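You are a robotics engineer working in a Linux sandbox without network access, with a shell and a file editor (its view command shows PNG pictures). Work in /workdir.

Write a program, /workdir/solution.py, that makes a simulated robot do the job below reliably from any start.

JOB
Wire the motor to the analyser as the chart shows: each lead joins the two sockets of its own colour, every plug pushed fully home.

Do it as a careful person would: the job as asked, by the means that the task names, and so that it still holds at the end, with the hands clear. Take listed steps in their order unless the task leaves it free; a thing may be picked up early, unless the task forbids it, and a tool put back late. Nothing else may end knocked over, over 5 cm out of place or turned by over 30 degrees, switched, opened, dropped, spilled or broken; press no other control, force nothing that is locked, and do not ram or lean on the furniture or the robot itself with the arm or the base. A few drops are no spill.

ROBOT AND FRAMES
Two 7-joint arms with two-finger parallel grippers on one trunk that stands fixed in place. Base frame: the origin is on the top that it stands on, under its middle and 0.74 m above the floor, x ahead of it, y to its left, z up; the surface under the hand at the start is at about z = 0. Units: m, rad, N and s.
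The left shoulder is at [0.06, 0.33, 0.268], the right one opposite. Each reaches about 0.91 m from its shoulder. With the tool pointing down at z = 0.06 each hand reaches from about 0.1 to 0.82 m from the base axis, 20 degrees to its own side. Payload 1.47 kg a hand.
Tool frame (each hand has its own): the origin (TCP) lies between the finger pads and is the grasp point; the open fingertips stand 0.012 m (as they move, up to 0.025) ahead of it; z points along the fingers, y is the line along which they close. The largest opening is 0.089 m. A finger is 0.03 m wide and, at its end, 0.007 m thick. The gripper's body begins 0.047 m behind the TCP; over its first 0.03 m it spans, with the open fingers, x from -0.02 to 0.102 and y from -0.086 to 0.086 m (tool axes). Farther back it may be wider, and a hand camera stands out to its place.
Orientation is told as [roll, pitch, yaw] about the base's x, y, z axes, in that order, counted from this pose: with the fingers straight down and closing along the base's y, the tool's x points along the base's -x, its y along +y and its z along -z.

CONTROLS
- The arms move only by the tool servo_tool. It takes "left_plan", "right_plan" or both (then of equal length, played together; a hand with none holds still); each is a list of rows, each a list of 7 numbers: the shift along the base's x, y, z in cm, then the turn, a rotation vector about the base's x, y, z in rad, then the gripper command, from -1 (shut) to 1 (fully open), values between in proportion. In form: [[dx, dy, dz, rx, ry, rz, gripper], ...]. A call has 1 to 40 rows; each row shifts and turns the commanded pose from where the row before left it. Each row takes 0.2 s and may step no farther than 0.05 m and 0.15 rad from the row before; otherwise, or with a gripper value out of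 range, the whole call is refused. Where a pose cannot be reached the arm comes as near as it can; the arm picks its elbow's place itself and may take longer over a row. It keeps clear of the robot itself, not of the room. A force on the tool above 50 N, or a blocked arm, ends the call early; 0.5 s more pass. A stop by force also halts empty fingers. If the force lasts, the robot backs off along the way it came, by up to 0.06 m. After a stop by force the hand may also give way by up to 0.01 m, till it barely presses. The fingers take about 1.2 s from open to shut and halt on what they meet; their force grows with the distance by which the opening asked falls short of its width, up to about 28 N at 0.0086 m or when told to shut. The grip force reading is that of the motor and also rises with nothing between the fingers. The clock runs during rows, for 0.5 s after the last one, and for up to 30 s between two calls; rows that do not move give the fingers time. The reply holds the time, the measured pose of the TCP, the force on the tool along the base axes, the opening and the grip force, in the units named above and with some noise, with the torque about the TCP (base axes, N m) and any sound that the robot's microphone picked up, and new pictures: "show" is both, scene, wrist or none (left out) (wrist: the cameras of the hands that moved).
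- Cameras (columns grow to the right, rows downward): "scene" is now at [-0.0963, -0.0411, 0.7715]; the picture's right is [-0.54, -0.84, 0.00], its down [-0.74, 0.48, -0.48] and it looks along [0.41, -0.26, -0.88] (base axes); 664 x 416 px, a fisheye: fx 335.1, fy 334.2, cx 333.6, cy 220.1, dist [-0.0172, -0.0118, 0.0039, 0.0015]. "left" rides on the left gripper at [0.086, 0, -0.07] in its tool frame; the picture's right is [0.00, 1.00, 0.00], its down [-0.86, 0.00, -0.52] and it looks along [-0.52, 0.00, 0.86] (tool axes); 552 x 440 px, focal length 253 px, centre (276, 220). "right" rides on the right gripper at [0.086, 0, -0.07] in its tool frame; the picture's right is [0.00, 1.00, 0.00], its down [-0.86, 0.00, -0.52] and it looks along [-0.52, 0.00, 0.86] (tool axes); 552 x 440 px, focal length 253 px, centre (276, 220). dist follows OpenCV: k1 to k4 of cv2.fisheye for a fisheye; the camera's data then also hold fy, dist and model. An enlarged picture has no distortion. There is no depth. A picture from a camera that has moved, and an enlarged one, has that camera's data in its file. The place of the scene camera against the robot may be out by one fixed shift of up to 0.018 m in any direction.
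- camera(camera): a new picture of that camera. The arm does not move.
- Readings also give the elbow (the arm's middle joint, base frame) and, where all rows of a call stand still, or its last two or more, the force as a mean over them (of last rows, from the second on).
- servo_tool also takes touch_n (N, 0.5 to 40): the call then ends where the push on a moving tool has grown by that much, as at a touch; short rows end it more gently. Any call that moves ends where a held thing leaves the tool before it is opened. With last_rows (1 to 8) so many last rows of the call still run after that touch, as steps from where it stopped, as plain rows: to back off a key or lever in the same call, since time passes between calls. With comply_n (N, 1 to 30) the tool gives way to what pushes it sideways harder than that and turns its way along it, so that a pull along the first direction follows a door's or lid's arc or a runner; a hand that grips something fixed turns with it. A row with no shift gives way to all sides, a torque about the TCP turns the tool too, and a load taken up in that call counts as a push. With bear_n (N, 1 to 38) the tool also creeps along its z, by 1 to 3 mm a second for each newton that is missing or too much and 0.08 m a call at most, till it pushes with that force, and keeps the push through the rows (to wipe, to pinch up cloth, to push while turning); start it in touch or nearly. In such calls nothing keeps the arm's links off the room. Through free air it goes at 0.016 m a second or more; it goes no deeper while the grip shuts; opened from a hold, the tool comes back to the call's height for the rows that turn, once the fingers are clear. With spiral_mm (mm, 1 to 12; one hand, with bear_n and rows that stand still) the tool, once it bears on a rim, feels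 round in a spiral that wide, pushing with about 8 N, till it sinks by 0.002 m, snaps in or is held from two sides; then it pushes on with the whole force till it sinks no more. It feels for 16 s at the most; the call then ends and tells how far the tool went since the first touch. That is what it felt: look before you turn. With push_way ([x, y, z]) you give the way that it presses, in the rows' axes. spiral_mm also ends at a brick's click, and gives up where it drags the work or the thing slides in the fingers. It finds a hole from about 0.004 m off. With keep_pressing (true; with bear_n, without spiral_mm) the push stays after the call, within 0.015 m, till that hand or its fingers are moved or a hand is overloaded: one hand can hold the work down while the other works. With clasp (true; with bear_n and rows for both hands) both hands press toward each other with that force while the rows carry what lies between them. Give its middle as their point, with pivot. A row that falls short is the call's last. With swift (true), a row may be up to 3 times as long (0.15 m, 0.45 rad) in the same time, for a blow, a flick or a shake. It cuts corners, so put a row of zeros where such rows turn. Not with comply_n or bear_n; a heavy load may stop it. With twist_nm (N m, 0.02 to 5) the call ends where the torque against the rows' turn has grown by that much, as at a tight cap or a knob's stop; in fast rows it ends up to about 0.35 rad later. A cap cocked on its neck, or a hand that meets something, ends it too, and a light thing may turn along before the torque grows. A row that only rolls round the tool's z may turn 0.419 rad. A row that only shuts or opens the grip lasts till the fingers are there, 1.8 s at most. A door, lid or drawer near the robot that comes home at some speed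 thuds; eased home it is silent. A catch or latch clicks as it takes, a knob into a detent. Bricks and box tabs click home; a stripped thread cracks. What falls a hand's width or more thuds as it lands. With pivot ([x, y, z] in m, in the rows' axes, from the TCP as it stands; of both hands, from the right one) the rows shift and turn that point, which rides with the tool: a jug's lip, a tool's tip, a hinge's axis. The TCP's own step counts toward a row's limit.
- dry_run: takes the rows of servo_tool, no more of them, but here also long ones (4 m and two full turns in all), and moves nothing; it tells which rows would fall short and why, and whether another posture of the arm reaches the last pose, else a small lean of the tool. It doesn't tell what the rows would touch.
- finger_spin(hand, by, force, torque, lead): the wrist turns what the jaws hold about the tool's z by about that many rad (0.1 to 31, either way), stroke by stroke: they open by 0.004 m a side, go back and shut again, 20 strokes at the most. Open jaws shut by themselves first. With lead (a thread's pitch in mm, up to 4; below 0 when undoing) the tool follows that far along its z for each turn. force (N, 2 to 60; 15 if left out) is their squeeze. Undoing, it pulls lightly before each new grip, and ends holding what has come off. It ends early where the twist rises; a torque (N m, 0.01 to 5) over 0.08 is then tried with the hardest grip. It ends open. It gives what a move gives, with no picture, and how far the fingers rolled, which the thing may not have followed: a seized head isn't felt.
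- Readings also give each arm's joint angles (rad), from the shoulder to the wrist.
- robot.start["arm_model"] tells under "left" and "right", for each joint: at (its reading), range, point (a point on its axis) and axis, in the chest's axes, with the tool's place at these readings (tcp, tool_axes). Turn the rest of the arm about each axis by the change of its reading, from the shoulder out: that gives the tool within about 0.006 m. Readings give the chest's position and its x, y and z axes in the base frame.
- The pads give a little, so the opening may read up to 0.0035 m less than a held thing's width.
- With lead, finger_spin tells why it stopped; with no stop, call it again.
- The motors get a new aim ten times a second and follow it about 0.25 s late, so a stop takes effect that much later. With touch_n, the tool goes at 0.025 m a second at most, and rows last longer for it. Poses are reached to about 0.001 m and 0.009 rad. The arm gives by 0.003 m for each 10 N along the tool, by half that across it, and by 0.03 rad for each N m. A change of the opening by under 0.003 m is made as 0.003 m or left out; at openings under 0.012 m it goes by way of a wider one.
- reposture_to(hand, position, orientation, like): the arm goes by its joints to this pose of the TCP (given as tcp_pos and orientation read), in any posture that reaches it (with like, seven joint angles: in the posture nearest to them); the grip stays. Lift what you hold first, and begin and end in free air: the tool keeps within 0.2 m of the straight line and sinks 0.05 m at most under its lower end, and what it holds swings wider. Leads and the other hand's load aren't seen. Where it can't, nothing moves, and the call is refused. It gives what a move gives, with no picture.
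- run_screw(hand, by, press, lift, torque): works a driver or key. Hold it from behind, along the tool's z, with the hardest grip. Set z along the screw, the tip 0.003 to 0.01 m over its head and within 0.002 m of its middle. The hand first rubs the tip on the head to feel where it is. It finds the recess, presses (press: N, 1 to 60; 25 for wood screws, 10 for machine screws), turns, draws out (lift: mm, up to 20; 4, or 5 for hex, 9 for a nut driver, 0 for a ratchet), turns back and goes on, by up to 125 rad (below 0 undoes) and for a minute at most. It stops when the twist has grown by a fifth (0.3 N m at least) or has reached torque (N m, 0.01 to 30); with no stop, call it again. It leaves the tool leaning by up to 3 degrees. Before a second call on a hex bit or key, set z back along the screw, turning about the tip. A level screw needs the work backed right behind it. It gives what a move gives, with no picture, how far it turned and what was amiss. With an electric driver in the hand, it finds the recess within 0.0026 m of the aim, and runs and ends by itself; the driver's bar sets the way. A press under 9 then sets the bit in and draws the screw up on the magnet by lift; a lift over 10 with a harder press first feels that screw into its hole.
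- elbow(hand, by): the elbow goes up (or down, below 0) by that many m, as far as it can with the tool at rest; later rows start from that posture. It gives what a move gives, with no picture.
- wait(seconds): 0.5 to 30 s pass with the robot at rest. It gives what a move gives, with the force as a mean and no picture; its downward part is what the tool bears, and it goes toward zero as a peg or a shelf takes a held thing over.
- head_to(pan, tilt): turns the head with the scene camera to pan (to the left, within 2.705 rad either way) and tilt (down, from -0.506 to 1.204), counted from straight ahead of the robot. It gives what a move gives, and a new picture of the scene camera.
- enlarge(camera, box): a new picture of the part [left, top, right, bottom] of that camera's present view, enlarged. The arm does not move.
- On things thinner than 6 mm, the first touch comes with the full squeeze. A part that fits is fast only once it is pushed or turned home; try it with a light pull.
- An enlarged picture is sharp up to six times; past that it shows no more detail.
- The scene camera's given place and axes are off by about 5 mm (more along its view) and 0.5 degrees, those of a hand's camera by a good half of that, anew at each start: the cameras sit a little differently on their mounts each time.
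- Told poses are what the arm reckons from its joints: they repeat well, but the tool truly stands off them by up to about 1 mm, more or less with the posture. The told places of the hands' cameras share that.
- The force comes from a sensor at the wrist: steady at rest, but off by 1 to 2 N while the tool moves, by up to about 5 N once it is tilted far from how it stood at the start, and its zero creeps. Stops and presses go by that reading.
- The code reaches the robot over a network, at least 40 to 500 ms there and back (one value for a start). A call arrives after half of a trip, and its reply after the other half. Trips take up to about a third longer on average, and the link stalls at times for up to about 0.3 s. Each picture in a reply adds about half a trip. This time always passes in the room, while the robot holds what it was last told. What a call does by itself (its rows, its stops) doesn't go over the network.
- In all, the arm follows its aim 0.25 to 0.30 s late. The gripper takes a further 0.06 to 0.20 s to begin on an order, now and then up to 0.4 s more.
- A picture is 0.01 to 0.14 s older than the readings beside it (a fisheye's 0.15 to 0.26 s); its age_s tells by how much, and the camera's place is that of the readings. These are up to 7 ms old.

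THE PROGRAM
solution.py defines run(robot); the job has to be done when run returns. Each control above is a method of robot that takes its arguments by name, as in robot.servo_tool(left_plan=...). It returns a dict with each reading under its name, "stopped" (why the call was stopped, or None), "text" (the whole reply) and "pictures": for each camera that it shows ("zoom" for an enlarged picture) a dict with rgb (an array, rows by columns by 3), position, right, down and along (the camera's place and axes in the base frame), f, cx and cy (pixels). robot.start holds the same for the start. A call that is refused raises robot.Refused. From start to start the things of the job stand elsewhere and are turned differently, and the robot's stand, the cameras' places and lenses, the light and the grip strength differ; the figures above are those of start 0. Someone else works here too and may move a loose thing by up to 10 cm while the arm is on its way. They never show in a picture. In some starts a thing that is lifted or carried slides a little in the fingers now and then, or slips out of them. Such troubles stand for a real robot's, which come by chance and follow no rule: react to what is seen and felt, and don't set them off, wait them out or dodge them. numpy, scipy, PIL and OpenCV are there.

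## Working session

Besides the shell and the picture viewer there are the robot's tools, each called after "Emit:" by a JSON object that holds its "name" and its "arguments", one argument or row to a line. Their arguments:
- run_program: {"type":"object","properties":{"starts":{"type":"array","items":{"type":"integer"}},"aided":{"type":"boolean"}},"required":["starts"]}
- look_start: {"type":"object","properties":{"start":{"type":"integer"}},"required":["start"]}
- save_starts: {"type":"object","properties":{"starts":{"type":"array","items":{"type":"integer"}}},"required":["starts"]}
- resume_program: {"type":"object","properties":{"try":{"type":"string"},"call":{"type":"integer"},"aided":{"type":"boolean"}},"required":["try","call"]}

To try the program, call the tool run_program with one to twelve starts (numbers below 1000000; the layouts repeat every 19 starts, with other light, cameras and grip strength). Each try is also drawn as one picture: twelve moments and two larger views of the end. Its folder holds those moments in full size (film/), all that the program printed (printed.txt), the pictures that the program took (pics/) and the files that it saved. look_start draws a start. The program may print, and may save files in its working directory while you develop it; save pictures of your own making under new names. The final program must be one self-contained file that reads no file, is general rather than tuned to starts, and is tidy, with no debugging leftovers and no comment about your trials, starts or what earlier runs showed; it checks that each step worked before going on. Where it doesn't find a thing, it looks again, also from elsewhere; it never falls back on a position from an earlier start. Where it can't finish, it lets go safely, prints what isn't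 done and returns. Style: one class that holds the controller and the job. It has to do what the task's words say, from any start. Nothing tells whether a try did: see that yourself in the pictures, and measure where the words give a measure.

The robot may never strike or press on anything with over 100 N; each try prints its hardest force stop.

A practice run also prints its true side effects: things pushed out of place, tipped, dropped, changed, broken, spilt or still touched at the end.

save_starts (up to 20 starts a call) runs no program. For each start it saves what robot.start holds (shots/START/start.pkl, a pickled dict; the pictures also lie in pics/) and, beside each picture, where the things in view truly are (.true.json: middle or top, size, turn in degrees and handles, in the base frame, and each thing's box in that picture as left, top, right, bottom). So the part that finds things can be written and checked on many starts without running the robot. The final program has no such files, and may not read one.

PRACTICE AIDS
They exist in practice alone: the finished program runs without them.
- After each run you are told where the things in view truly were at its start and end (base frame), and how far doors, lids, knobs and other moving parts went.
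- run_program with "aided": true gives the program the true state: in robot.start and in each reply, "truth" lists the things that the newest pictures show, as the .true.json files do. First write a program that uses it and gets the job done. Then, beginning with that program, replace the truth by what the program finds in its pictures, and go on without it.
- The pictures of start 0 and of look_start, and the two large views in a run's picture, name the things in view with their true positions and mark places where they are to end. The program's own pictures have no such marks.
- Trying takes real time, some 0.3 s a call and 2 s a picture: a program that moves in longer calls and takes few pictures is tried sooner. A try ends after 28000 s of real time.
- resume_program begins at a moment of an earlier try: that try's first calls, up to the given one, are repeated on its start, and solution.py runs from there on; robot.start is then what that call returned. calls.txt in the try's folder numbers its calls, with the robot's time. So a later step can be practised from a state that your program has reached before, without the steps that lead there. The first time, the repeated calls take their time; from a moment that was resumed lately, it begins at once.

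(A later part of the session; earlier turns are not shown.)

```bash
cd /workdir; cat dev/parts/20_class.py dev/parts/30_arm.py dev/parts/40_look.py dev/parts/45_survey.py
```

```text
class Wiring:
    def __init__(self, robot):
        self.robot = robot
        self.troubles = (RuntimeError, ValueError, cv2.error, robot.Refused)
        self.now = robot.start
        model = robot.start["arm_model"]
        self.shoulder = {h: np.add(robot.start["chest position"], model[h]["point"][0]) for h in HANDS}
        self.limits = {h: np.array(model[h]["range"]) for h in HANDS}
        self.opening = {h: FULL_WIDTH for h in HANDS}
        self.snapped = False
        self.grips = dict.fromkeys(HANDS)
        self.dangling = []
        self.mount_error = {camera: np.zeros(6) for camera in (*HANDS, "scene")}
        self.last_view = {camera: self.as_view(camera, robot.start["pictures"][camera]) for camera in HANDS}
        self.room = [box(low, high) for low, high in POST_BOXES]
        self.rig = None
        self.sockets = {}
        self.plugged = []
        self.loose = {}
        self.setbacks = dict.fromkeys(LEADS, 0)
        self.tried = []

    def open_sockets(self, lead):
        return [(lead, block) for block in ROUND_SOCKETS if (lead, block) not in self.plugged]

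    def socket_pose(self, name, rig=None):
        origin, axes = rig or self.rig
        return origin + axes @ (ROW, self.sockets[name], FACE), axes

    # ------------------------------------------------------------------ arm model

    def frames(self, hand, q):
        q = np.asarray(q, float)
        R = np.broadcast_to(np.eye(3), q.shape[:-1] + (3, 3))
        t = np.broadcast_to(self.shoulder[hand], q.shape[:-1] + (3,))
        Rs, ts = [R], [t]
        for i, point in enumerate(JOINT_POINTS):
            after = R @ (about(1, q[..., i]) if i % 2 else about(2, MIRROR[hand] * q[..., i]))
            t = t + (R - after) @ point
            R = after
            Rs.append(R)
            ts.append(t)
        return np.stack(Rs, -3), np.stack(ts, -2)

    def forward(self, hand, q):
        R, t = self.frames(hand, q)
        return R[..., 7, :, :] @ TCP + t[..., 7, :], R[..., 7, :, :] @ TOOL_AT_ZERO

    def balls(self, hand, q):
        R, t = self.frames(hand, q)
        local = np.vstack([LINK_BALLS[:, 1:4] * [1, MIRROR[hand], 1], TCP + HAND_BALLS[:, :3] @ TOOL_AT_ZERO])
        return apply(R[..., BALL_LINK, :, :], local) + t[..., BALL_LINK, :]

    def postures(self, hand, p, R, step=0.06):
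        """All sets of joint angles that reach a pose, sampled along the last joint."""
        s = MIRROR[hand]
        low, high = self.limits[hand].T
        q7 = np.tile(np.arange(low[6], high[6], step), 4)
        branch, flip = np.repeat([[1, -1, 1, -1], [1, 1, -1, -1]], len(q7) // 4, axis=1)
        R6 = R @ TOOL_AT_ZERO @ about(2, -s * q7)
        reach = p + R6 @ (WRIST - TCP) - self.shoulder[hand]
        fore = WRIST - ELBOW
        a, b = np.linalg.norm(ELBOW), np.linalg.norm(fore)
        with np.errstate(invalid="ignore", divide="ignore"):
            q4 = np.arccos(((reach ** 2).sum(1) - a * a - b * b) / (2 * a * b))
            q4 += np.arctan2(ELBOW[0], ELBOW[2]) - np.arctan2(fore[0], fore[2])
            R4 = about(1, q4)
            u0, u = unit(ELBOW + R4 @ fore), unit(reach)
            cos = (R4[:, :, 2] * u0).sum(1)
            n0 = unit(R4[:, :, 2] - cos[:, None] * u0)
            along = (R6[:, :, 1] * u).sum(1)
            across = unit(R6[:, :, 1] - along[:, None] * u)
            c = -cos * along / np.sqrt((1 - cos ** 2) * (1 - along ** 2))
            n = c[:, None] * across + (branch * np.sqrt(1 - c * c))[:, None] * np.cross(u, across)
        R3 = np.stack([u, n, np.cross(u, n)], -1) @ np.stack([u0, n0, np.cross(u0, n0)], -2)
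        rest = np.swapaxes(R3 @ R4, 1, 2) @ R6
        q = np.column_stack([
            s * np.arctan2(flip * R3[:, 1, 2], flip * R3[:, 0, 2]), flip * np.arccos(np.clip(R3[:, 2, 2], -1, 1)),
            s * np.arctan2(flip * R3[:, 2, 1], -flip * R3[:, 2, 0]), q4,
            s * np.arctan2(-rest[:, 0, 1], rest[:, 1, 1]), np.arctan2(-rest[:, 2, 0], rest[:, 2, 2]), q7])
        return q[((q > low) & (q < high)).all(1)]

    def jacobian(self, hand, q):
        """The tool's pose in postures q, and how each joint shifts and turns it."""
        Rs, ts = self.frames(hand, q)
        tcp = Rs[..., 7, :, :] @ TCP + ts[..., 7, :]
        axes = np.stack([Rs[..., i, :, 1] if i % 2 else MIRROR[hand] * Rs[..., i, :, 2] for i in range(7)], -2)
        points = apply(Rs[..., :7, :, :], JOINT_POINTS) + ts[..., :7, :]
        return tcp, Rs[..., 7, :, :] @ TOOL_AT_ZERO, np.concatenate([np.cross(axes, tcp[..., None, :] - points), axes], -1)

    def follow(self, hand, q, p, R):
        """The least joint motion from the postures q to a near pose, as the robot's servo makes it."""
        for _ in range(2):
            tcp, axes, Jt = self.jacobian(hand, q)
            D = R @ np.swapaxes(axes, -1, -2)
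            turn = (D - np.swapaxes(D, -1, -2))[..., [2, 0, 1], [1, 2, 0]] / 2
            miss = np.concatenate([p - tcp, turn], -1)[..., None]
            q = q + (Jt @ np.linalg.solve(np.swapaxes(Jt, -1, -2) @ Jt + 1e-5 * np.eye(6), miss))[..., 0]
        return q

    def play_left(self, hand, q):
        """How far postures are from the joints' ends, on the scale of a clearance."""
        low, high = self.limits[hand].T
        return 0.15 * (np.minimum(q - low, high - q).min(-1) - 0.04)

    def deftness(self, hand, q):
        """How far postures are from those in which the tool cannot move every way, on the scale of a clearance."""
        Jt = self.jacobian(hand, q)[2] * (1, 1, 1, 0.2, 0.2, 0.2)
        weakest = np.sqrt(np.abs(np.linalg.eigvalsh(np.swapaxes(Jt, -1, -2) @ Jt)[..., 0]))
        return np.minimum(0.4 * (weakest - 0.035), self.play_left(hand, q) - 0.006)

    def standing_plugs(self):
        return [box((-0.007, -0.008, 0), (0.007, 0.008, 0.036), *self.socket_pose(socket)) for socket in self.plugged]

    def obstacles(self):
        rig = [box(low, high, *self.rig) for low, high in RIG_BOXES] if self.rig else []
        return self.room + rig + self.standing_plugs()

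    def clearance(self, hand, q, floor=0.0):
        """Room to spare in postures q (m): to the world, the other arm and the arm itself."""
        balls = self.balls(hand, q)
        moving = BALL_LINK >= 2
        centres, reach = balls[..., moving, :], (BALL_RADIUS + BALL_MARGIN)[moving]
        others = self.balls(OTHER[hand], self.joints(OTHER[hand]))
        apart = (centres ** 2).sum(-1)[..., None] - 2 * centres @ others.T + (others ** 2).sum(-1)
        gap = np.minimum(box_gap(centres, self.obstacles()), (np.sqrt(apart) - BALL_RADIUS - 0.02).min(-1))
        gap = np.minimum(gap, centres[..., 2] - floor * (BALL_LINK[moving] >= 5))
        i, j = SELF_PAIRS
        own = np.linalg.norm(balls[..., i, :] - balls[..., j, :], axis=-1) - BALL_RADIUS[i] - BALL_RADIUS[j] - 0.01
        return np.minimum((gap - reach).min(-1), own.min(-1))

    def trace(self, hand, q, poses, leeway=0.0):
        """Plays a way of the tool from the postures q. Gives the postures at its end and the least room on it.

        Joints that come near their ends or have to race count as a lack of room, less the leeway.
        """
        q = np.array(q, float, ndmin=2)
        least = self.clearance(hand, q)
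        for p, R in steps(poses, 0.035, 0.2):
            live = np.flatnonzero(least > -0.03)
            if not len(live):
                break
            after = self.follow(hand, q[live], p, R)
            ease = np.minimum(0.2 * (0.55 - np.abs(after - q[live]).max(-1)), self.play_left(hand, after))
            least[live] = np.minimum(least[live], np.minimum(ease + leeway, self.clearance(hand, after)))
            q[live] = after
        return q, least

    def free_air(self, hand, q):
        """Clearance of a hand that has to stay above the cords and away from a hanging lead."""
        p, R = self.forward(hand, q)
        tips = p + 0.005 * R[..., 2]
        fingers = np.minimum(box_gap(tips, self.obstacles()) - 0.045, tips[..., 2] - 0.02 - CORD_HEIGHT)
        parts = np.concatenate([self.balls(hand, q), tips[..., None, :]], -2)
        cord = (box_gap(parts, self.dangling) - np.r_[BALL_RADIUS, 0.055]).min(-1)
        return np.min([self.clearance(hand, q, CORD_HEIGHT - 0.02), fingers, cord, self.play_left(hand, q)], 0)

    def route(self, hand, start, goal):
        """Postures to pass on a free way by the joints, or None."""
        t = np.linspace(0, 1, 16)[:, None, None]
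        need = min(0.005, *(self.free_air(hand, np.array([start, goal])) - 0.004))
        if self.free_air(hand, start + 0.5 * np.r_[t, t + 1] * (goal - start)).min() >= need:
            return [goal]
        rng = np.random.default_rng(0)
        for spread in (0.25, 0.5, 0.9):
            share = rng.uniform(0, 0.7, (80, 1))
            vias = (1 - share) * (start + goal) / 2 + share * PARKED + rng.normal(0, spread, (80, 7))
            vias = vias[self.free_air(hand, vias) > 0.015]
            for end in (start, goal):
                vias = vias[self.free_air(hand, end + t * (vias - end)).min(0) >= need]
            if len(vias):
                length = np.abs(vias - start).max(1) + np.abs(vias - goal).max(1)
                return [vias[length.argmin()], goal]
        return None

    # ------------------------------------------------------------------ moving

    def joints(self, hand):
        return np.array(self.now[hand + "_joint angles"])

    def pose(self, hand):
        turn = Rotation.from_euler("xyz", self.now[hand + "_orientation"]).as_matrix()
        return np.array(self.now[hand + "_tcp_pos"]), turn @ TOOL_DOWN

    def force(self, hand):
        return np.array(self.now[hand + "_ft_force"])

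    def width(self, hand):
        return self.now[hand + "_width"]

    def play(self, hand, rows, **options):
        """Runs rows of shift (m) and turn. Returns why they were stopped, if they were."""
        grip = float(np.clip(2 * self.opening[hand] / FULL_WIDTH - 1, -1, 1))
        rows = [[float(x) for x in (*np.multiply(row[:3], 100), *row[3:], grip)] for row in rows]
        for first in range(0, len(rows), 40):
            self.now = self.robot.servo_tool(**{hand + "_plan": rows[first:first + 40]}, **options)
            self.snapped |= "snap" in self.now["text"]
            if self.now["stopped"]:
                break
        return self.now["stopped"]

    def glide(self, hand, *poses, pace=0.03, touch=None):
        """Moves the tool through the poses if its way is free. Tells whether it met something, when it feels."""
        poses = [self.pose(hand), *poses]
        at_start = self.clearance(hand, self.joints(hand))
        if self.trace(hand, self.joints(hand), poses, leeway=0.06)[1][0] < min(-0.008, at_start - 0.002):
            raise RuntimeError("the arm's way is not free")
        way = poses[:1] + steps(poses, pace, min(0.14, 8 * pace))
        rows = [np.r_[p1 - p0, turn_between(R0, R1)] for (p0, R0), (p1, R1) in zip(way, way[1:])]
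        stopped = self.play(hand, rows, **({"touch_n": touch} if touch else {}))
        if stopped and touch and "as much as was asked" in stopped:
            return True
        if stopped:
            raise RuntimeError(stopped)
        if np.linalg.norm(self.pose(hand)[0] - poses[-1][0]) > 0.015:
            raise RuntimeError("the arm fell short")
        return False

    def shift(self, hand, by, **options):
        p, R = self.pose(hand)
        return self.glide(hand, (p + by, R), **options)

    def set_opening(self, hand, width):
        self.opening[hand] = width
        self.play(hand, [STILL] * 2)

    def travel(self, hand, goal):
        """Takes a hand to a posture through free air."""
        way = self.route(hand, self.joints(hand), goal)
        if way is None:
            raise RuntimeError("no free way for the arm")
        for end in way:
            start = self.joints(hand)
            t = np.linspace(0, 1, 13)[:, None]
            tips = self.forward(hand, start + t * (end - start))[0]
            bow = np.linalg.norm(tips - tips[0] - t * (tips[-1] - tips[0]), axis=1).max()
            sag = min(tips[0, 2], tips[-1, 2]) - tips[:, 2].min()
            parts = int(np.ceil(np.sqrt(max(bow / 0.15, sag / 0.035, 1e-6))))
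            for q in np.linspace(start, end, parts + 1)[1:]:
                p, R = self.forward(hand, q)
                angles = Rotation.from_matrix(R @ TOOL_DOWN).as_euler("xyz")
                self.now = self.robot.reposture_to(
                    hand=hand, position=p.tolist(), orientation=angles.tolist(), like=q.tolist())
                if self.now["stopped"]:
                    raise RuntimeError(self.now["stopped"])

    def park(self, hand):
        if np.abs(self.joints(hand) - PARKED)[:6].max() > 0.1:
            self.travel(hand, np.r_[PARKED[:6], np.clip(self.joints(hand)[6], -2.6, 2.6)])

    def easiest(self, hand, postures, spare):
        """How good postures are: roomy first, then near to where the arm is."""
        away = np.abs(postures - self.joints(hand))
        return np.minimum(spare, 0.03) - 0.004 * away[:, :6].max(1) - 0.001 * away.sum(1)

    def go_to(self, hand, p, R):
        postures = self.postures(hand, p, R)
        spare = self.free_air(hand, postures)
        if not (spare > 0).any():
            return False
        postures, spare = postures[spare > 0], spare[spare > 0]
        return self.attempt(self.travel, hand, postures[self.easiest(hand, postures, spare).argmax()])

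    # ------------------------------------------------------------------ pictures

    def as_view(self, camera, picture):
        view = dict(picture, camera=camera, position=np.array(picture["position"]),
                    axes=np.column_stack([picture["right"], picture["down"], picture["along"]]),
                    image=levelled(picture["rgb"]), mount=np.eye(3))
        if camera in HANDS:
            view["tcp"], view["mount"] = self.pose(camera)
            view["width"] = self.width(camera)
        return corrected(view, self.mount_error[camera])

    def see(self, camera):
        self.last_view[camera] = self.as_view(camera, self.robot.camera(camera=camera)["pictures"][camera])
        return self.last_view[camera]

    def zoom(self, camera, target, size):
        """An enlarged view that spans `size` metres round a point."""
        whole = self.last_view[camera]
        if camera in HANDS:
            p, R = self.pose(camera)
            target = whole["tcp"] + whole["mount"] @ R.T @ (target - p)
        limit = np.array(whole["image"].shape[1::-1])
        side = np.clip(size * whole["f"] / np.linalg.norm(target - whole["position"]), limit[0] / 6, limit[1])
        span = np.array([side, side * limit[1] / limit[0] if camera in HANDS else side])
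        corner = np.clip(project(whole, target) - span / 2, 0, limit - span)
        reply = self.robot.enlarge(camera=camera, box=[int(x) for x in (*corner, *(corner + span))])
        return self.as_view(camera, reply["pictures"]["zoom"])

    def look_from(self, hand, target, yaw, distance=0.3):
        """Brings the hand's camera over a point, with the fingers down and out of its sight."""
        R = tool_axes(yaw, 0)
        return self.go_to(hand, target - R @ (CAMERA_PLACE + distance * unit((-0.42, 0, 1))), R)

    # ------------------------------------------------------------------ the bench

    def find_room(self, view):
        """Takes the table's left and far edges for walls, and finds the chart's foot."""
        grid = level_grid((0.4, 0.05, 0), (0.6, 0.75), 0.004)
        green = paint(sample(view, grid), "green")
        top = cv2.morphologyEx(np.uint8(green > 0.5), cv2.MORPH_OPEN, np.ones((5, 5)))
        _, labels, stats, _ = cv2.connectedComponentsWithStats(top)
        points = grid[(labels > 0) & (stats[labels, cv2.CC_STAT_AREA] > 0.1 * top.sum())][:, :2]
        yaw = np.radians((cv2.minAreaRect(points.astype(np.float32))[2] + 45) % 90 - 45)
        axes = about(2, yaw)
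        high = np.percentile(points @ axes[:2, :2], 99.7, axis=0)
        self.room = [box(*corners) for corners in POST_BOXES]
        self.room += [box((high[0], -2, -1), (3, 2, 2), axes=axes), box((-2, high[1], -1), (2, 3, 2), axes=axes)]
        w = CHART_HALF
        foot = stencil(0.004, (-0.02, 0.016, -w - 0.025, w + 0.025, -1), (0, 0.016, -w, w, 1))
        score, yaws = search(paint(sample(view, grid), "white") - green, foot, np.radians(np.arange(-40, 41, 2)))
        cell = np.unravel_index(score.argmax(), score.shape)
        if score[cell] < 0.9:
            raise RuntimeError("the chart is not seen")
        board = about(2, yaws[cell]) @ about(1, CHART_LEAN)
        self.room.append(box((0, -w, 0), (0.1, w, CHART_LENGTH), grid[cell], board))

    def find_rig(self, view):
        """Finds the rig anew by its white blocks and coloured rings."""
        grid = level_grid((0.32, 0, FACE), (0.3, 0.42), 0.003)
        colours = sample(view, grid)
        blocks = stencil(0.003, (-0.07, 0.07, -0.155, 0.155, -1),
                         (-0.06, -0.02, 0.014, 0.142, 1), (-0.06, 0.058, -0.142, -0.012, 1))
        rings = stencil(0.003, (ROW - 0.016, ROW + 0.016, -0.14, 0.14, -1),
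                        *((ROW - 0.007, ROW + 0.007, y - 0.007, y + 0.007, 1) for y in sum(ROUND_SOCKETS.values(), ())))
        best = -np.inf
        for yaw in np.radians(np.arange(-45, 46, 2.5)):
            score = search(paint(colours, "white"), blocks, [yaw])[0] + search(paint(colours, "vivid"), rings, [yaw])[0]
            if score.max() > best:
                best, pose = score.max(), (grid[np.unravel_index(score.argmax(), score.shape)] - FACE * UP, about(2, yaw))
        if best < 0.6:
            raise RuntimeError("the rig is not seen")
        return pose

    def fit_rig(self, views, rig, reaches=NEAR):
        """The rig's pose fitted to views, and the best share of its marks that a view shows in place."""
        parts = rig_parts()
        x, shares = fit(lambda x: [(view, parts, nudged(rig, x)) for view in views],
                        [0.005, 0.005, 0.001, 0.002, 0.002, 0.02], reaches)
        return nudged(rig, x), max(shares)

    def calibrate(self, hand):
        """Finds how a hand's camera sits on its mount, from views of the rig from two sides."""
        origin, axes = self.rig
        views = []
        for turn in (0, np.pi, np.pi / 2, -np.pi / 2):
            row, yaw = origin + axes @ (ROW, 0, FACE), heading(axes[:, 0]) + turn
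            if len(views) < 2 and (self.look_from(hand, row, yaw, 0.27) or self.look_from(hand, row, yaw, 0.33)):
                views.append(self.zoom(hand, origin + FACE * UP, 0.45))
        self.park(hand)
        if not views:
            raise RuntimeError("the %s hand gets no view of the rig" % hand)
        found = [self.find_rig(view) for view in views]
        rig, parts = (np.mean([p for p, _ in found], 0), found[0][1]), rig_parts()

        def arrange(x):
            p, R = nudged(rig, np.r_[x[:2], 0, 0, 0, x[2]])
            return [(corrected(view, x[3:9]), parts, (p + slack, R)) for view, slack in zip(views, x[9:].reshape(-1, 3))]

        x, shares = fit(arrange, [0.01, 0.01, 0.05] + [0.003] * 3 + [0.005] * 3 + [0.0005] * 3 * len(views), ROUGH)
        if min(shares) < 0.3:
            raise RuntimeError("the %s hand's views of the rig disagree" % hand)
        self.mount_error[hand] += x[3:9]
        self.rig = nudged(rig, np.r_[x[:2], 0, 0, 0, x[2]])

    def overview(self, x=0.24):
        """Enlarged views of the left and the right half of the bench."""
        for hand in HANDS:
            self.park(hand)
        return [self.zoom("scene", np.array([x, y, 0]), 0.5) for y in (0.21, -0.21)]

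    def survey(self):
        """Clears the view, finds the bench, sets the cameras right and reads the sockets' colours."""
        side = max((self.balls("left", self.joints("left"))[:, 1] + BALL_RADIUS).max(), 0.47) + 0.025
        self.room = self.room[:len(POST_BOXES)] + [box((-2, side, -1), (2, 3, 2))]
        for hand in HANDS:
            self.park(hand)
        self.now = self.robot.head_to(pan=0, tilt=1.15)
        whole = self.see("scene")
        self.find_room(whole)
        self.rig = self.find_rig(whole)
        for hand in HANDS:
            self.calibrate(hand)
        whole, halves, parts = self.see("scene"), self.overview(), rig_parts()
        offset = np.r_[self.rig[0] - self.find_rig(whole)[0], 0, 0, 0]
        x, shares = fit(lambda x: [(corrected(view, offset + x), parts, self.rig) for view in halves],
                        [0.01] * 3 + [0.009] * 3, ROUGH)
        if np.linalg.norm(offset) > 0.04 or max(shares) < 0.3:
            raise RuntimeError("the rig has moved")
        self.mount_error["scene"] += offset + x
        self.find_room(corrected(whole, offset + x))
        self.read_sockets([corrected(view, offset + x) for view in halves])

    def read_sockets(self, views):
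        origin, axes = self.rig
        for block, places in ROUND_SOCKETS.items():
            rings = np.array([solid((FACE, (ROW, y) + 0.0065 * circle(16))) for y in places]) @ axes.T + origin
            seen = {lead: sum(paint(sample(view, rings), lead).mean(1) for view in views) for lead in PHASES}
            order = max(permutations(PHASES), key=lambda order: sum(seen[lead][k] for k, lead in enumerate(order)))
            if sum(seen[lead][k] > 0.2 for k, lead in enumerate(order)) < 2:
                raise RuntimeError("the sockets' colours are not seen")
            self.sockets.update({(lead, block): y for lead, y in zip(order, places)})
            self.sockets["black", block] = FLAT_SOCKETS[block]
```

```bash
cd /workdir; cat dev/parts/50_find.py dev/parts/55_plan.py dev/parts/58_lead.py
```

```text
    # ------------------------------------------------------------------ finding plugs

    def known_things(self):
        """The corners of what may look like a plug from above: the post, the chart, the rig's parts, plugs in place."""
        origin, axes = self.rig
        boxes = self.room[:len(POST_BOXES)] + self.room[-1:] + [box(*RIG_BOXES[-1], *self.rig)] + self.standing_plugs()
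        return [box_corners(*b) for b in boxes] + [origin + corners @ axes.T for corners, _ in rig_parts()]

    def paint_map(self, view, lead, middle, known):
        """A picture of the lead's paint, of pin metal and of thick spots of the paint, without what is known."""
        if view["camera"] in HANDS:
            known = known + [view["tcp"] + hull @ view["mount"].T for hull in finger_hulls(view["width"])]
        own = paint(view["image"], lead)
        metal = paint(view["image"], "silver" if lead == "black" else "gold") * (1 - own * (lead == "black"))
        for corners in known:
            if ((corners - view["position"]) @ view["axes"][:, 2] > 0.01).all():
                cv2.fillConvexPoly(own, cv2.convexHull(project(view, corners).clip(-2e4, 2e4).astype(np.int32)), 0)
        pixel = np.linalg.norm(middle - view["position"]) / view["f"]
        near, wide = (cv2.GaussianBlur(own, (0, 0), blur / pixel) for blur in (0.0035, 0.012))
        return view, cv2.GaussianBlur(np.dstack([own, metal, near - 0.7 * wide]), (0, 0), 0.0005 / pixel)

    def guesses(self, views, lead, middle, half, heights, tilts, known):
        """Rough poses of plugs round a point, best first."""
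        maps = [self.paint_map(view, lead, middle, known) for view in views]
        plan = level_grid(middle * (1, 1, 0), half, 0.003)
        grid = np.stack([plan + z * UP for z in heights])
        thick = np.min([np.nan_to_num(sample(view, grid, colours)[..., 2]) for view, colours in maps], 0)
        cells = np.argwhere(thick > 0.3)
        spots, rank = grid[tuple(cells.T)], thick[tuple(cells.T)]
        ways = np.array([(np.cos(yaw) * np.cos(tilt), np.sin(yaw) * np.cos(tilt), -np.sin(tilt))
                         for yaw in np.arange(0, 2 * np.pi, 0.17) for tilt in tilts])
        rng = np.random.default_rng(0)
        free = (1, 1, len(heights) > 1)
        found = []
        while len(spots) and len(found) < 16:
            spot = spots[rank.argmax()]
            others = np.linalg.norm(spots - spot, axis=1) > 0.014
            spots, rank = spots[others], rank[others]
            first = ways[likeness(maps, lead, np.tile(spot, (len(ways), 1)), ways).argmax()]
            for way in (first, first * (-1, -1, 1)):
                place = spot
                for wobble in (1, 0.5, 0.25):
                    places = place + np.r_[[(0, 0, 0)], rng.normal(0, 0.004 * wobble, (150, 3))] * free
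                    tried = unit(way + np.r_[[(0, 0, 0)], rng.normal(0, 0.25 * wobble, (150, 3))] * free)
                    score = likeness(maps, lead, places, tried)
                    place, way = places[score.argmax()], tried[score.argmax()]
                found.append((score.max(), (place + 0.012 * way, plug_axes(way))))
        return [pose for score, pose in sorted(found, key=lambda f: -f[0]) if score > 0.55]

    def measure(self, views, lead, pose, lying, slack=0.001):
        """Fits a plug to the edges in views; older views may be off a little. Gives its pose and the share seen."""
        parts = plug_parts(lead)

        def place(x):
            p, R = nudged(pose, x)
            return (np.r_[p[:2], rest_height(parts, R) + x[6]] if lying else p), R

        def arrange(x):
            p, R = place(x)
            return [(view, parts, (p + shift, R)) for view, shift in zip(views, np.r_[0, 0, 0, x[7:]].reshape(-1, 3))]

        spread = [0.01, 0.01, 0.01, 0.2, 0.2, 0.25 if lead == "black" else 0.1, 0.0003]
        for view in views[1:]:
            spread += [slack if view["camera"] in HANDS else 0.003] * 3
        x, shares = fit(arrange, spread)
        return place(x), shares

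    def loose_plugs(self, views, lead, middle, half, most=2):
        """The loose plugs of a lead round a point as (share of the outline seen, pose), best first."""
        found = []
        searches = [(views[:1], [0.0065], (0, 0.33)), (views[:2], np.arange(0.007, 0.15, 0.004), np.arange(-0.6, 1.3, 0.3))]
        for used, heights, tilts in searches[:len(views)]:
            for p, R in self.guesses(used, lead, middle, half, heights, tilts, self.known_things())[:2 * most + 2]:
                if any(share > 0.6 and np.linalg.norm(p - pose[0]) < 0.026 for share, pose in found):
                    continue
                for roll in (0, np.pi / 2) if lead == "black" else (0,):
                    pose, shares = self.measure(used, lead, (p, R @ about(2, roll)), len(used) == 1)
                    found.append((np.mean(shares), pose))
                    if found[-1][0] > 0.6:
                        break
            if sum(share > 0.6 for share, _ in found) >= most:
                break
        return distinct(sorted((f for f in found if f[0] > 0.3), key=lambda f: -f[0]), lambda f: f[1])[:most]

    def spot(self, views, lead, guess):
        """The pose of a plug that was seen near a guess, from a close view and an older one; or None."""
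        pose, shares = self.measure(views, lead, guess, False)
        if shares[0] < 0.5 or min(shares) < 0.3:
            found = [pose for _, pose in self.loose_plugs(views, lead, guess[0], (0.06, 0.06))]
            if not found:
                return None
            pose = min(found, key=lambda pose: np.linalg.norm(pose[0] - guess[0]))
        return self.measure(views, lead, pose, True)[0] if is_lying(lead, pose) else pose

    def hanging_plug(self, hand, lead, middle):
        """The pose of a plug that hangs before a hand, from two views side by side."""
        p, R = self.pose(hand)
        views = []
        for aside in (0.035, -0.035):
            self.glide(hand, (p + aside * R[:, 1], R))
            self.now = self.robot.wait(seconds=1.5)
            views.append(self.zoom(hand, middle + 0.01 * UP, 0.24))
        heights = middle[2] + np.arange(-0.06, 0.08, 0.004)
        found = [self.measure(views, lead, (place, axes @ about(2, roll)), False, slack=0.0002)
                 for place, axes in self.guesses(views, lead, middle, (0.09, 0.09), heights, (1.5,), [])[:2]
                 for roll in (np.arange(4) * np.pi / 4 if lead == "black" else (0,))]
        pose, shares = max(found, key=lambda f: sum(f[1]), default=(None, [0]))
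        if min(shares) < 0.3 or pose[1][2, 2] > -0.9:
            raise RuntimeError("the free %s plug is not seen hanging" % lead)
        return pose

    def close_views(self, target, size, count):
        """Up to `count` views of a place, each from another side."""
        views = []
        for hand in nearest_hands(target):
            for yaw in np.pi * np.array([1, 0.5, -0.5, 0.75, -0.75, 0]):
                if len(views) < count and self.look_from(hand, target, yaw):
                    views.append(self.zoom(hand, target, size))
            self.park(hand)
        return views

    def search_for(self, lead):
        """Looks for a lead's plugs with the hands' cameras, all round the rig."""
        for offset in np.roll(HIDING_PLACES, self.setbacks[lead], 0):
            target = self.rig[0] + self.rig[1] @ offset
            views = self.close_views(target, 0.35, 2)
            found = self.loose_plugs(views, lead, target, (0.16, 0.16)) if views else []
            if any(share > 0.45 for share, _ in found):
                self.loose[lead] = [(pose, views[0]) for share, pose in found if share > 0.45]
                return

    def is_covered(self, lead):
        """Whether the overview shows a lead in pieces, as when another one lies on it."""
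        if len(self.loose[lead]) < 2:
            return True
        view = self.loose[lead][0][1]
        pieces = cv2.connectedComponents(np.uint8(paint(view["image"], lead) > 0.3))[1]
        bodies = project(view, np.array([p - 0.005 * R[:, 2] for (p, R), _ in self.loose[lead]]))
        columns, rows = bodies.astype(int).clip(0, np.array(pieces.shape[::-1]) - 1).T
        first, second = pieces[rows, columns]
        return first != second or first == 0

    # ------------------------------------------------------------------ planning

    def finger_room(self, tool, opening, boxes):
        """Room between the fingers at a pose and the table or boxes."""
        local = np.vstack([(FINGER_BALLS[:, :3] + (0, opening / 2, 0)) * (1, side, 1) for side in (-1, 1)])
        centres = tool[0] + local @ tool[1].T
        return (np.minimum(box_gap(centres, boxes), centres[:, 2]) - np.tile(FINGER_BALLS[:, 3], 2)).min()

    def top_grip(self, plug, manner):
        """The tool's pose for taking a loose plug from above in a manner, as deep as there is room; or None."""
        turn, lean, opening = manner
        R = tool_axes(heading(plug[1][:, 2]) + turn, lean)
        ends = PAD_CORNERS @ R.T
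        p = plug[0] - 0.013 * plug[1][:, 2] - ends.mean(0) + np.ptp(ends[:, 2]) / 4 * UP
        tools = [(p + height * UP, R) for height in np.arange(-0.005, 0.0045, 0.0005)]
        return next((tool for tool in tools if self.finger_room(tool, opening, self.obstacles()) > 0.001), None)

    def tries_at(self, lead, plug):
        """The manners in which a plug has been tried where it lies now."""
        return [manner for name, manner, p in self.tried if name == lead and np.linalg.norm(p - plug[0]) < 0.02]

    def pick_options(self, lead):
        """The grips on a lead's loose plugs: the least tried first, then those that are clear of other plugs."""
        options = []
        for plug, view in self.loose[lead]:
            neighbours = [box((-0.007, -0.0085, -0.03), (0.007, 0.0085, 0.01), *pose)
                          for plugs in self.loose.values() for pose, _ in plugs if pose is not plug]
            tries = self.tries_at(lead, plug)
            for manner in product((np.pi, 0), (0, 0.35, -0.35, 0.7, -0.7), (0.032, 0.023)):
                tool = self.top_grip(plug, manner)
                if tool and manner not in tries:
                    crowding = max(0.003 - self.finger_room(raised(tool, 0.003), manner[2], neighbours), 0)
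                    cost = len(tries) + 100 * crowding + 0.3 * abs(manner[1]) - 10 * manner[2] + 20 * tool[0][2]
                    options.append((cost, plug, view, manner, tool))
        return [option[1:] for option in sorted(options, key=lambda option: option[0])]

    def pick_plans(self, lead):
        """Plans that bring a hand over a loose plug, down to it and up again with the whole lead."""
        for plug, view, manner, tool in self.pick_options(lead):
            for hand in nearest_hands(plug[0]):
                postures = self.postures(hand, *tool, step=0.12)
                room = np.minimum(self.clearance(hand, postures), self.deftness(hand, postures))
                postures, room = postures[room > 0], room[room > 0]
                starts, down = self.trace(hand, postures, [tool, above(tool, CORD_HEIGHT + 0.04)])
                up = self.trace(hand, starts, [above(tool, CORD_HEIGHT + 0.04), self.lifted(hand, tool)])[1]
                room = np.min([room, down, up, self.free_air(hand, starts)], 0)
                if (room > 0).any():
                    best = self.easiest(hand, starts, 3 * room).argmax()
                    yield SimpleNamespace(plug=plug, view=view, manner=manner, hand=hand, start=starts[best], room=room[best])

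    def lifted(self, hand, tool):
        """A pose over a grip from which the whole lead hangs, drawn a little toward easy reach."""
        easy = np.array([0.33, 0.25 * SIDE[hand], 0])
        return above((0.75 * tool[0] + 0.25 * easy, tool[1]), LIFTED)

    def seats(self, hand, socket):
        """Poses that a plug may have in a socket, with the gripper behind the row."""
        p, R = self.socket_pose(socket)
        swings = (0,) if socket[0] == "black" else (0, 0.3, -0.3, 0.6, -0.6)
        return [(p, R @ pin_down(SIDE[hand] * swing)) for swing in swings]

    def lane(self, tool):
        """Poses that lead from a socket backward and up. Coming in by them, the hand pushes arched cords aside."""
        p, R = over = raised(tool, 0.03)
        tips, upright = p + 0.03 * R[:, 2], turned(0.5 * R[:, 1])
        places = tips + upright @ (p - tips) + np.arange(0.03, 0.125, 0.01)[:, None] * unit(R[:, 0] * (1, 1, 0))
        room = (box_gap(places[:, None] + BULK[:, :3] @ (upright @ R).T, self.room) - BULK[:, 3]).min(-1)
        entry = places[max((room > 0.015).sum() - 1, 0)], upright @ R
        return [over, entry, raised(entry, 0.09)]

    def ways_in(self, hand, postures, poses, held, socket):
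        """Plans that go from postures through the poses and on to a socket, with the room that each posture leaves."""
        for seat in self.seats(hand, socket):
            end = joined(seat, inverse(held))
            over, entry, _ = self.lane(end)
            way = [above(entry, np.clip(poses[-1][0][2], WAITING, CROSSING)), entry, over]
            seated, rooms = self.trace(hand, postures, [*poses, *way, end])
            rooms = np.minimum(rooms, self.deftness(hand, seated))
            if self.finger_room(end, 0.016, self.standing_plugs()) > -0.002:
                yield SimpleNamespace(seat=seat, way=way, rooms=rooms, room=rooms.max(initial=-1))

    def get_ready(self, hand, lead, poses):
        """Takes a hand to the first of the poses, in a posture from which it gets through them and to its socket."""
        postures = self.postures(hand, *poses[0], step=0.1)
        postures = postures[np.minimum(self.free_air(hand, postures), self.deftness(hand, postures)) > 0]
        plan = best_of(self.ways_in(hand, postures, poses, good_hold(), (lead, BLOCK[hand])))
        if plan is None:
            raise RuntimeError("the %s hand has no posture that leads to its socket" % hand)
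        self.travel(hand, postures[self.easiest(hand, postures, 3 * plan.rooms).argmax()])

    def holding_pose(self, hand):
        """The pose from which a held lead hangs with its free plug at the catching place."""
        tool = np.zeros(3), tool_axes(np.pi + SIDE[hand] * np.pi / 2, -0.5)
        return CATCH_PLACE - free_end(tool, self.grips[hand].held), tool[1]

    def waiting_pose(self, hand, socket):
        """Where a hand holds its plug while the other one works at a socket."""
        p, R = self.socket_pose(socket)
        return above((p + R @ (0.07, 0.17 * SIDE[hand], 0), R @ tool_axes(np.pi + SIDE[hand] * 1.3, -0.5)), WAITING)

    # ------------------------------------------------------------------ handling a lead

    def shut(self, hand, held, chances):
        """Shuts the fingers on a plug. The grip has so many chances of putting the plug in."""
        self.set_opening(hand, 0.0)
        self.grips[hand] = SimpleNamespace(held=held, width=self.width(hand), chances=chances)
        if self.width(hand) < 0.003:
            raise RuntimeError("the %s hand has shut on nothing" % hand)

    def let_go(self, hand):
        self.grips[hand] = None
        self.set_opening(hand, max(self.width(hand) + 0.006, 0.019))

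    def carry(self, hand, *poses):
        if self.glide(hand, *poses, pace=0.02, touch=10):
            raise RuntimeError("the %s hand or its lead is caught" % hand)

    def together(self, goals):
        """Moves hands that hold one lead to their goals by turns, so that the cord stays slack."""
        starts = {hand: self.pose(hand) for hand in goals}
        turns = int(max(np.linalg.norm(goals[hand][0] - starts[hand][0]) for hand in goals) / 0.07) + 1
        for part in np.arange(1, turns + 1) / turns:
            ahead = {hand: between(starts[hand], goals[hand], part) for hand in goals}
            for hand in sorted(goals, key=lambda hand: np.linalg.norm(ahead[hand][0] - self.pose(OTHER[hand])[0])):
                self.carry(hand, ahead[hand])

    def pick_up(self, lead):
        """Takes one of a lead's loose plugs from above and lifts the lead clear."""
        if all(len(self.tries_at(lead, plug)) > 1 for plug, _ in self.loose[lead]):
            self.search_for(lead)
        for _ in range(3):
            plan = best_of(islice(self.pick_plans(lead), 6))
            if plan is None:
                self.tried += [(lead, None, plug[0]) for plug, _ in self.loose[lead]]
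                raise RuntimeError("no %s plug can be reached" % lead)
            hand = plan.hand
            self.park(OTHER[hand])
            self.set_opening(hand, plan.manner[2])
            self.travel(hand, plan.start)
            view = self.zoom(hand, plan.plug[0], 0.2)
            plug = self.spot([view, plan.view], lead, plan.plug)
            if plug is None or np.linalg.norm(plug[0] - plan.plug[0]) < 0.015:
                break
            self.loose[lead] = [(plug, view)]
        self.tried.append((lead, plan.manner, plan.plug[0]))
        tool = plug and self.top_grip(plug, plan.manner)
        if tool is None:
            raise RuntimeError("the %s plug is not free where it was seen" % lead)
        self.glide(hand, above(tool, CORD_HEIGHT), pace=0.02)
        self.glide(hand, tool, pace=0.005, touch=7)
        self.shut(hand, joined(inverse(self.pose(hand)), plug), 0)
        self.carry(hand, above(tool, CORD_HEIGHT + 0.04), self.lifted(hand, tool))

    def catch(self, holder, lead):
        """Lets a lead hang from one hand, and takes its free plug with the other in the grip for putting it in."""
        hand, holding = OTHER[holder], self.holding_pose(holder)
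        if np.linalg.norm(self.pose(holder)[0] - holding[0]) > 0.02:
            self.park(hand)
            self.get_ready(holder, lead, [holding])
        self.set_opening(hand, FULL_WIDTH)
        swing = SIDE[hand] * CATCH_SWINGS[self.setbacks[lead] % len(CATCH_SWINGS)]
        plug = CATCH_PLACE, pin_down(swing)
        for _ in range(3):
            self.dangling = [box((-0.01, -0.01, -0.02), (0.01, 0.01, 0.22), plug[0])]
            tool = joined(plug, inverse(good_hold()))
            self.get_ready(hand, lead, [backed(tool, 0.1), tool])
            expected, plug = plug, faced(self.hanging_plug(hand, lead, plug[0]), lead, SIDE[hand], swing)
            if np.linalg.norm(turn_between(expected[1], plug[1])) < 0.5:
                break
        tool = joined(plug, inverse(good_hold()))
        self.glide(hand, backed(tool, 0.06), tool, pace=0.01)
        self.glide(hand, tool)
        self.set_opening(hand, 0.03)
        p, R = joined(inverse(self.pose(hand)), plug)
        self.shut(hand, (p * (1, 0, 1), about(1, pitch_of(R))), 2)
        if abs(self.width(hand) - (0.017 if lead == "black" else 0.013)) > 0.0015:
            self.let_go(hand)
            raise RuntimeError("the fingers have not shut squarely on the hanging %s plug" % lead)

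    def hand_over(self, hand):
        """Leaves the lead to the other hand, lowering the plug that is let go to near where it will hang."""
        holding = self.holding_pose(OTHER[hand])
        self.together({OTHER[hand]: holding, hand: (CATCH_PLACE + (0, 0.1 * SIDE[hand], 0.12), self.holding_pose(hand)[1])})
        self.let_go(hand)
        self.set_opening(hand, FULL_WIDTH)
        self.shift(hand, (0, 0.08 * SIDE[hand], 0))

    def put_down(self, hand):
        """Lays a held plug on the table beside the rig."""
        if self.grips[OTHER[hand]]:
            self.hand_over(hand)
        else:
            place = self.rig[0] + self.rig[1] @ (ROW, 0.24 * SIDE[hand], 0), self.pose(hand)[1]
            self.carry(hand, above(place, self.pose(hand)[0][2]))
            self.glide(hand, above(place, 0.06), pace=0.01, touch=6)
```

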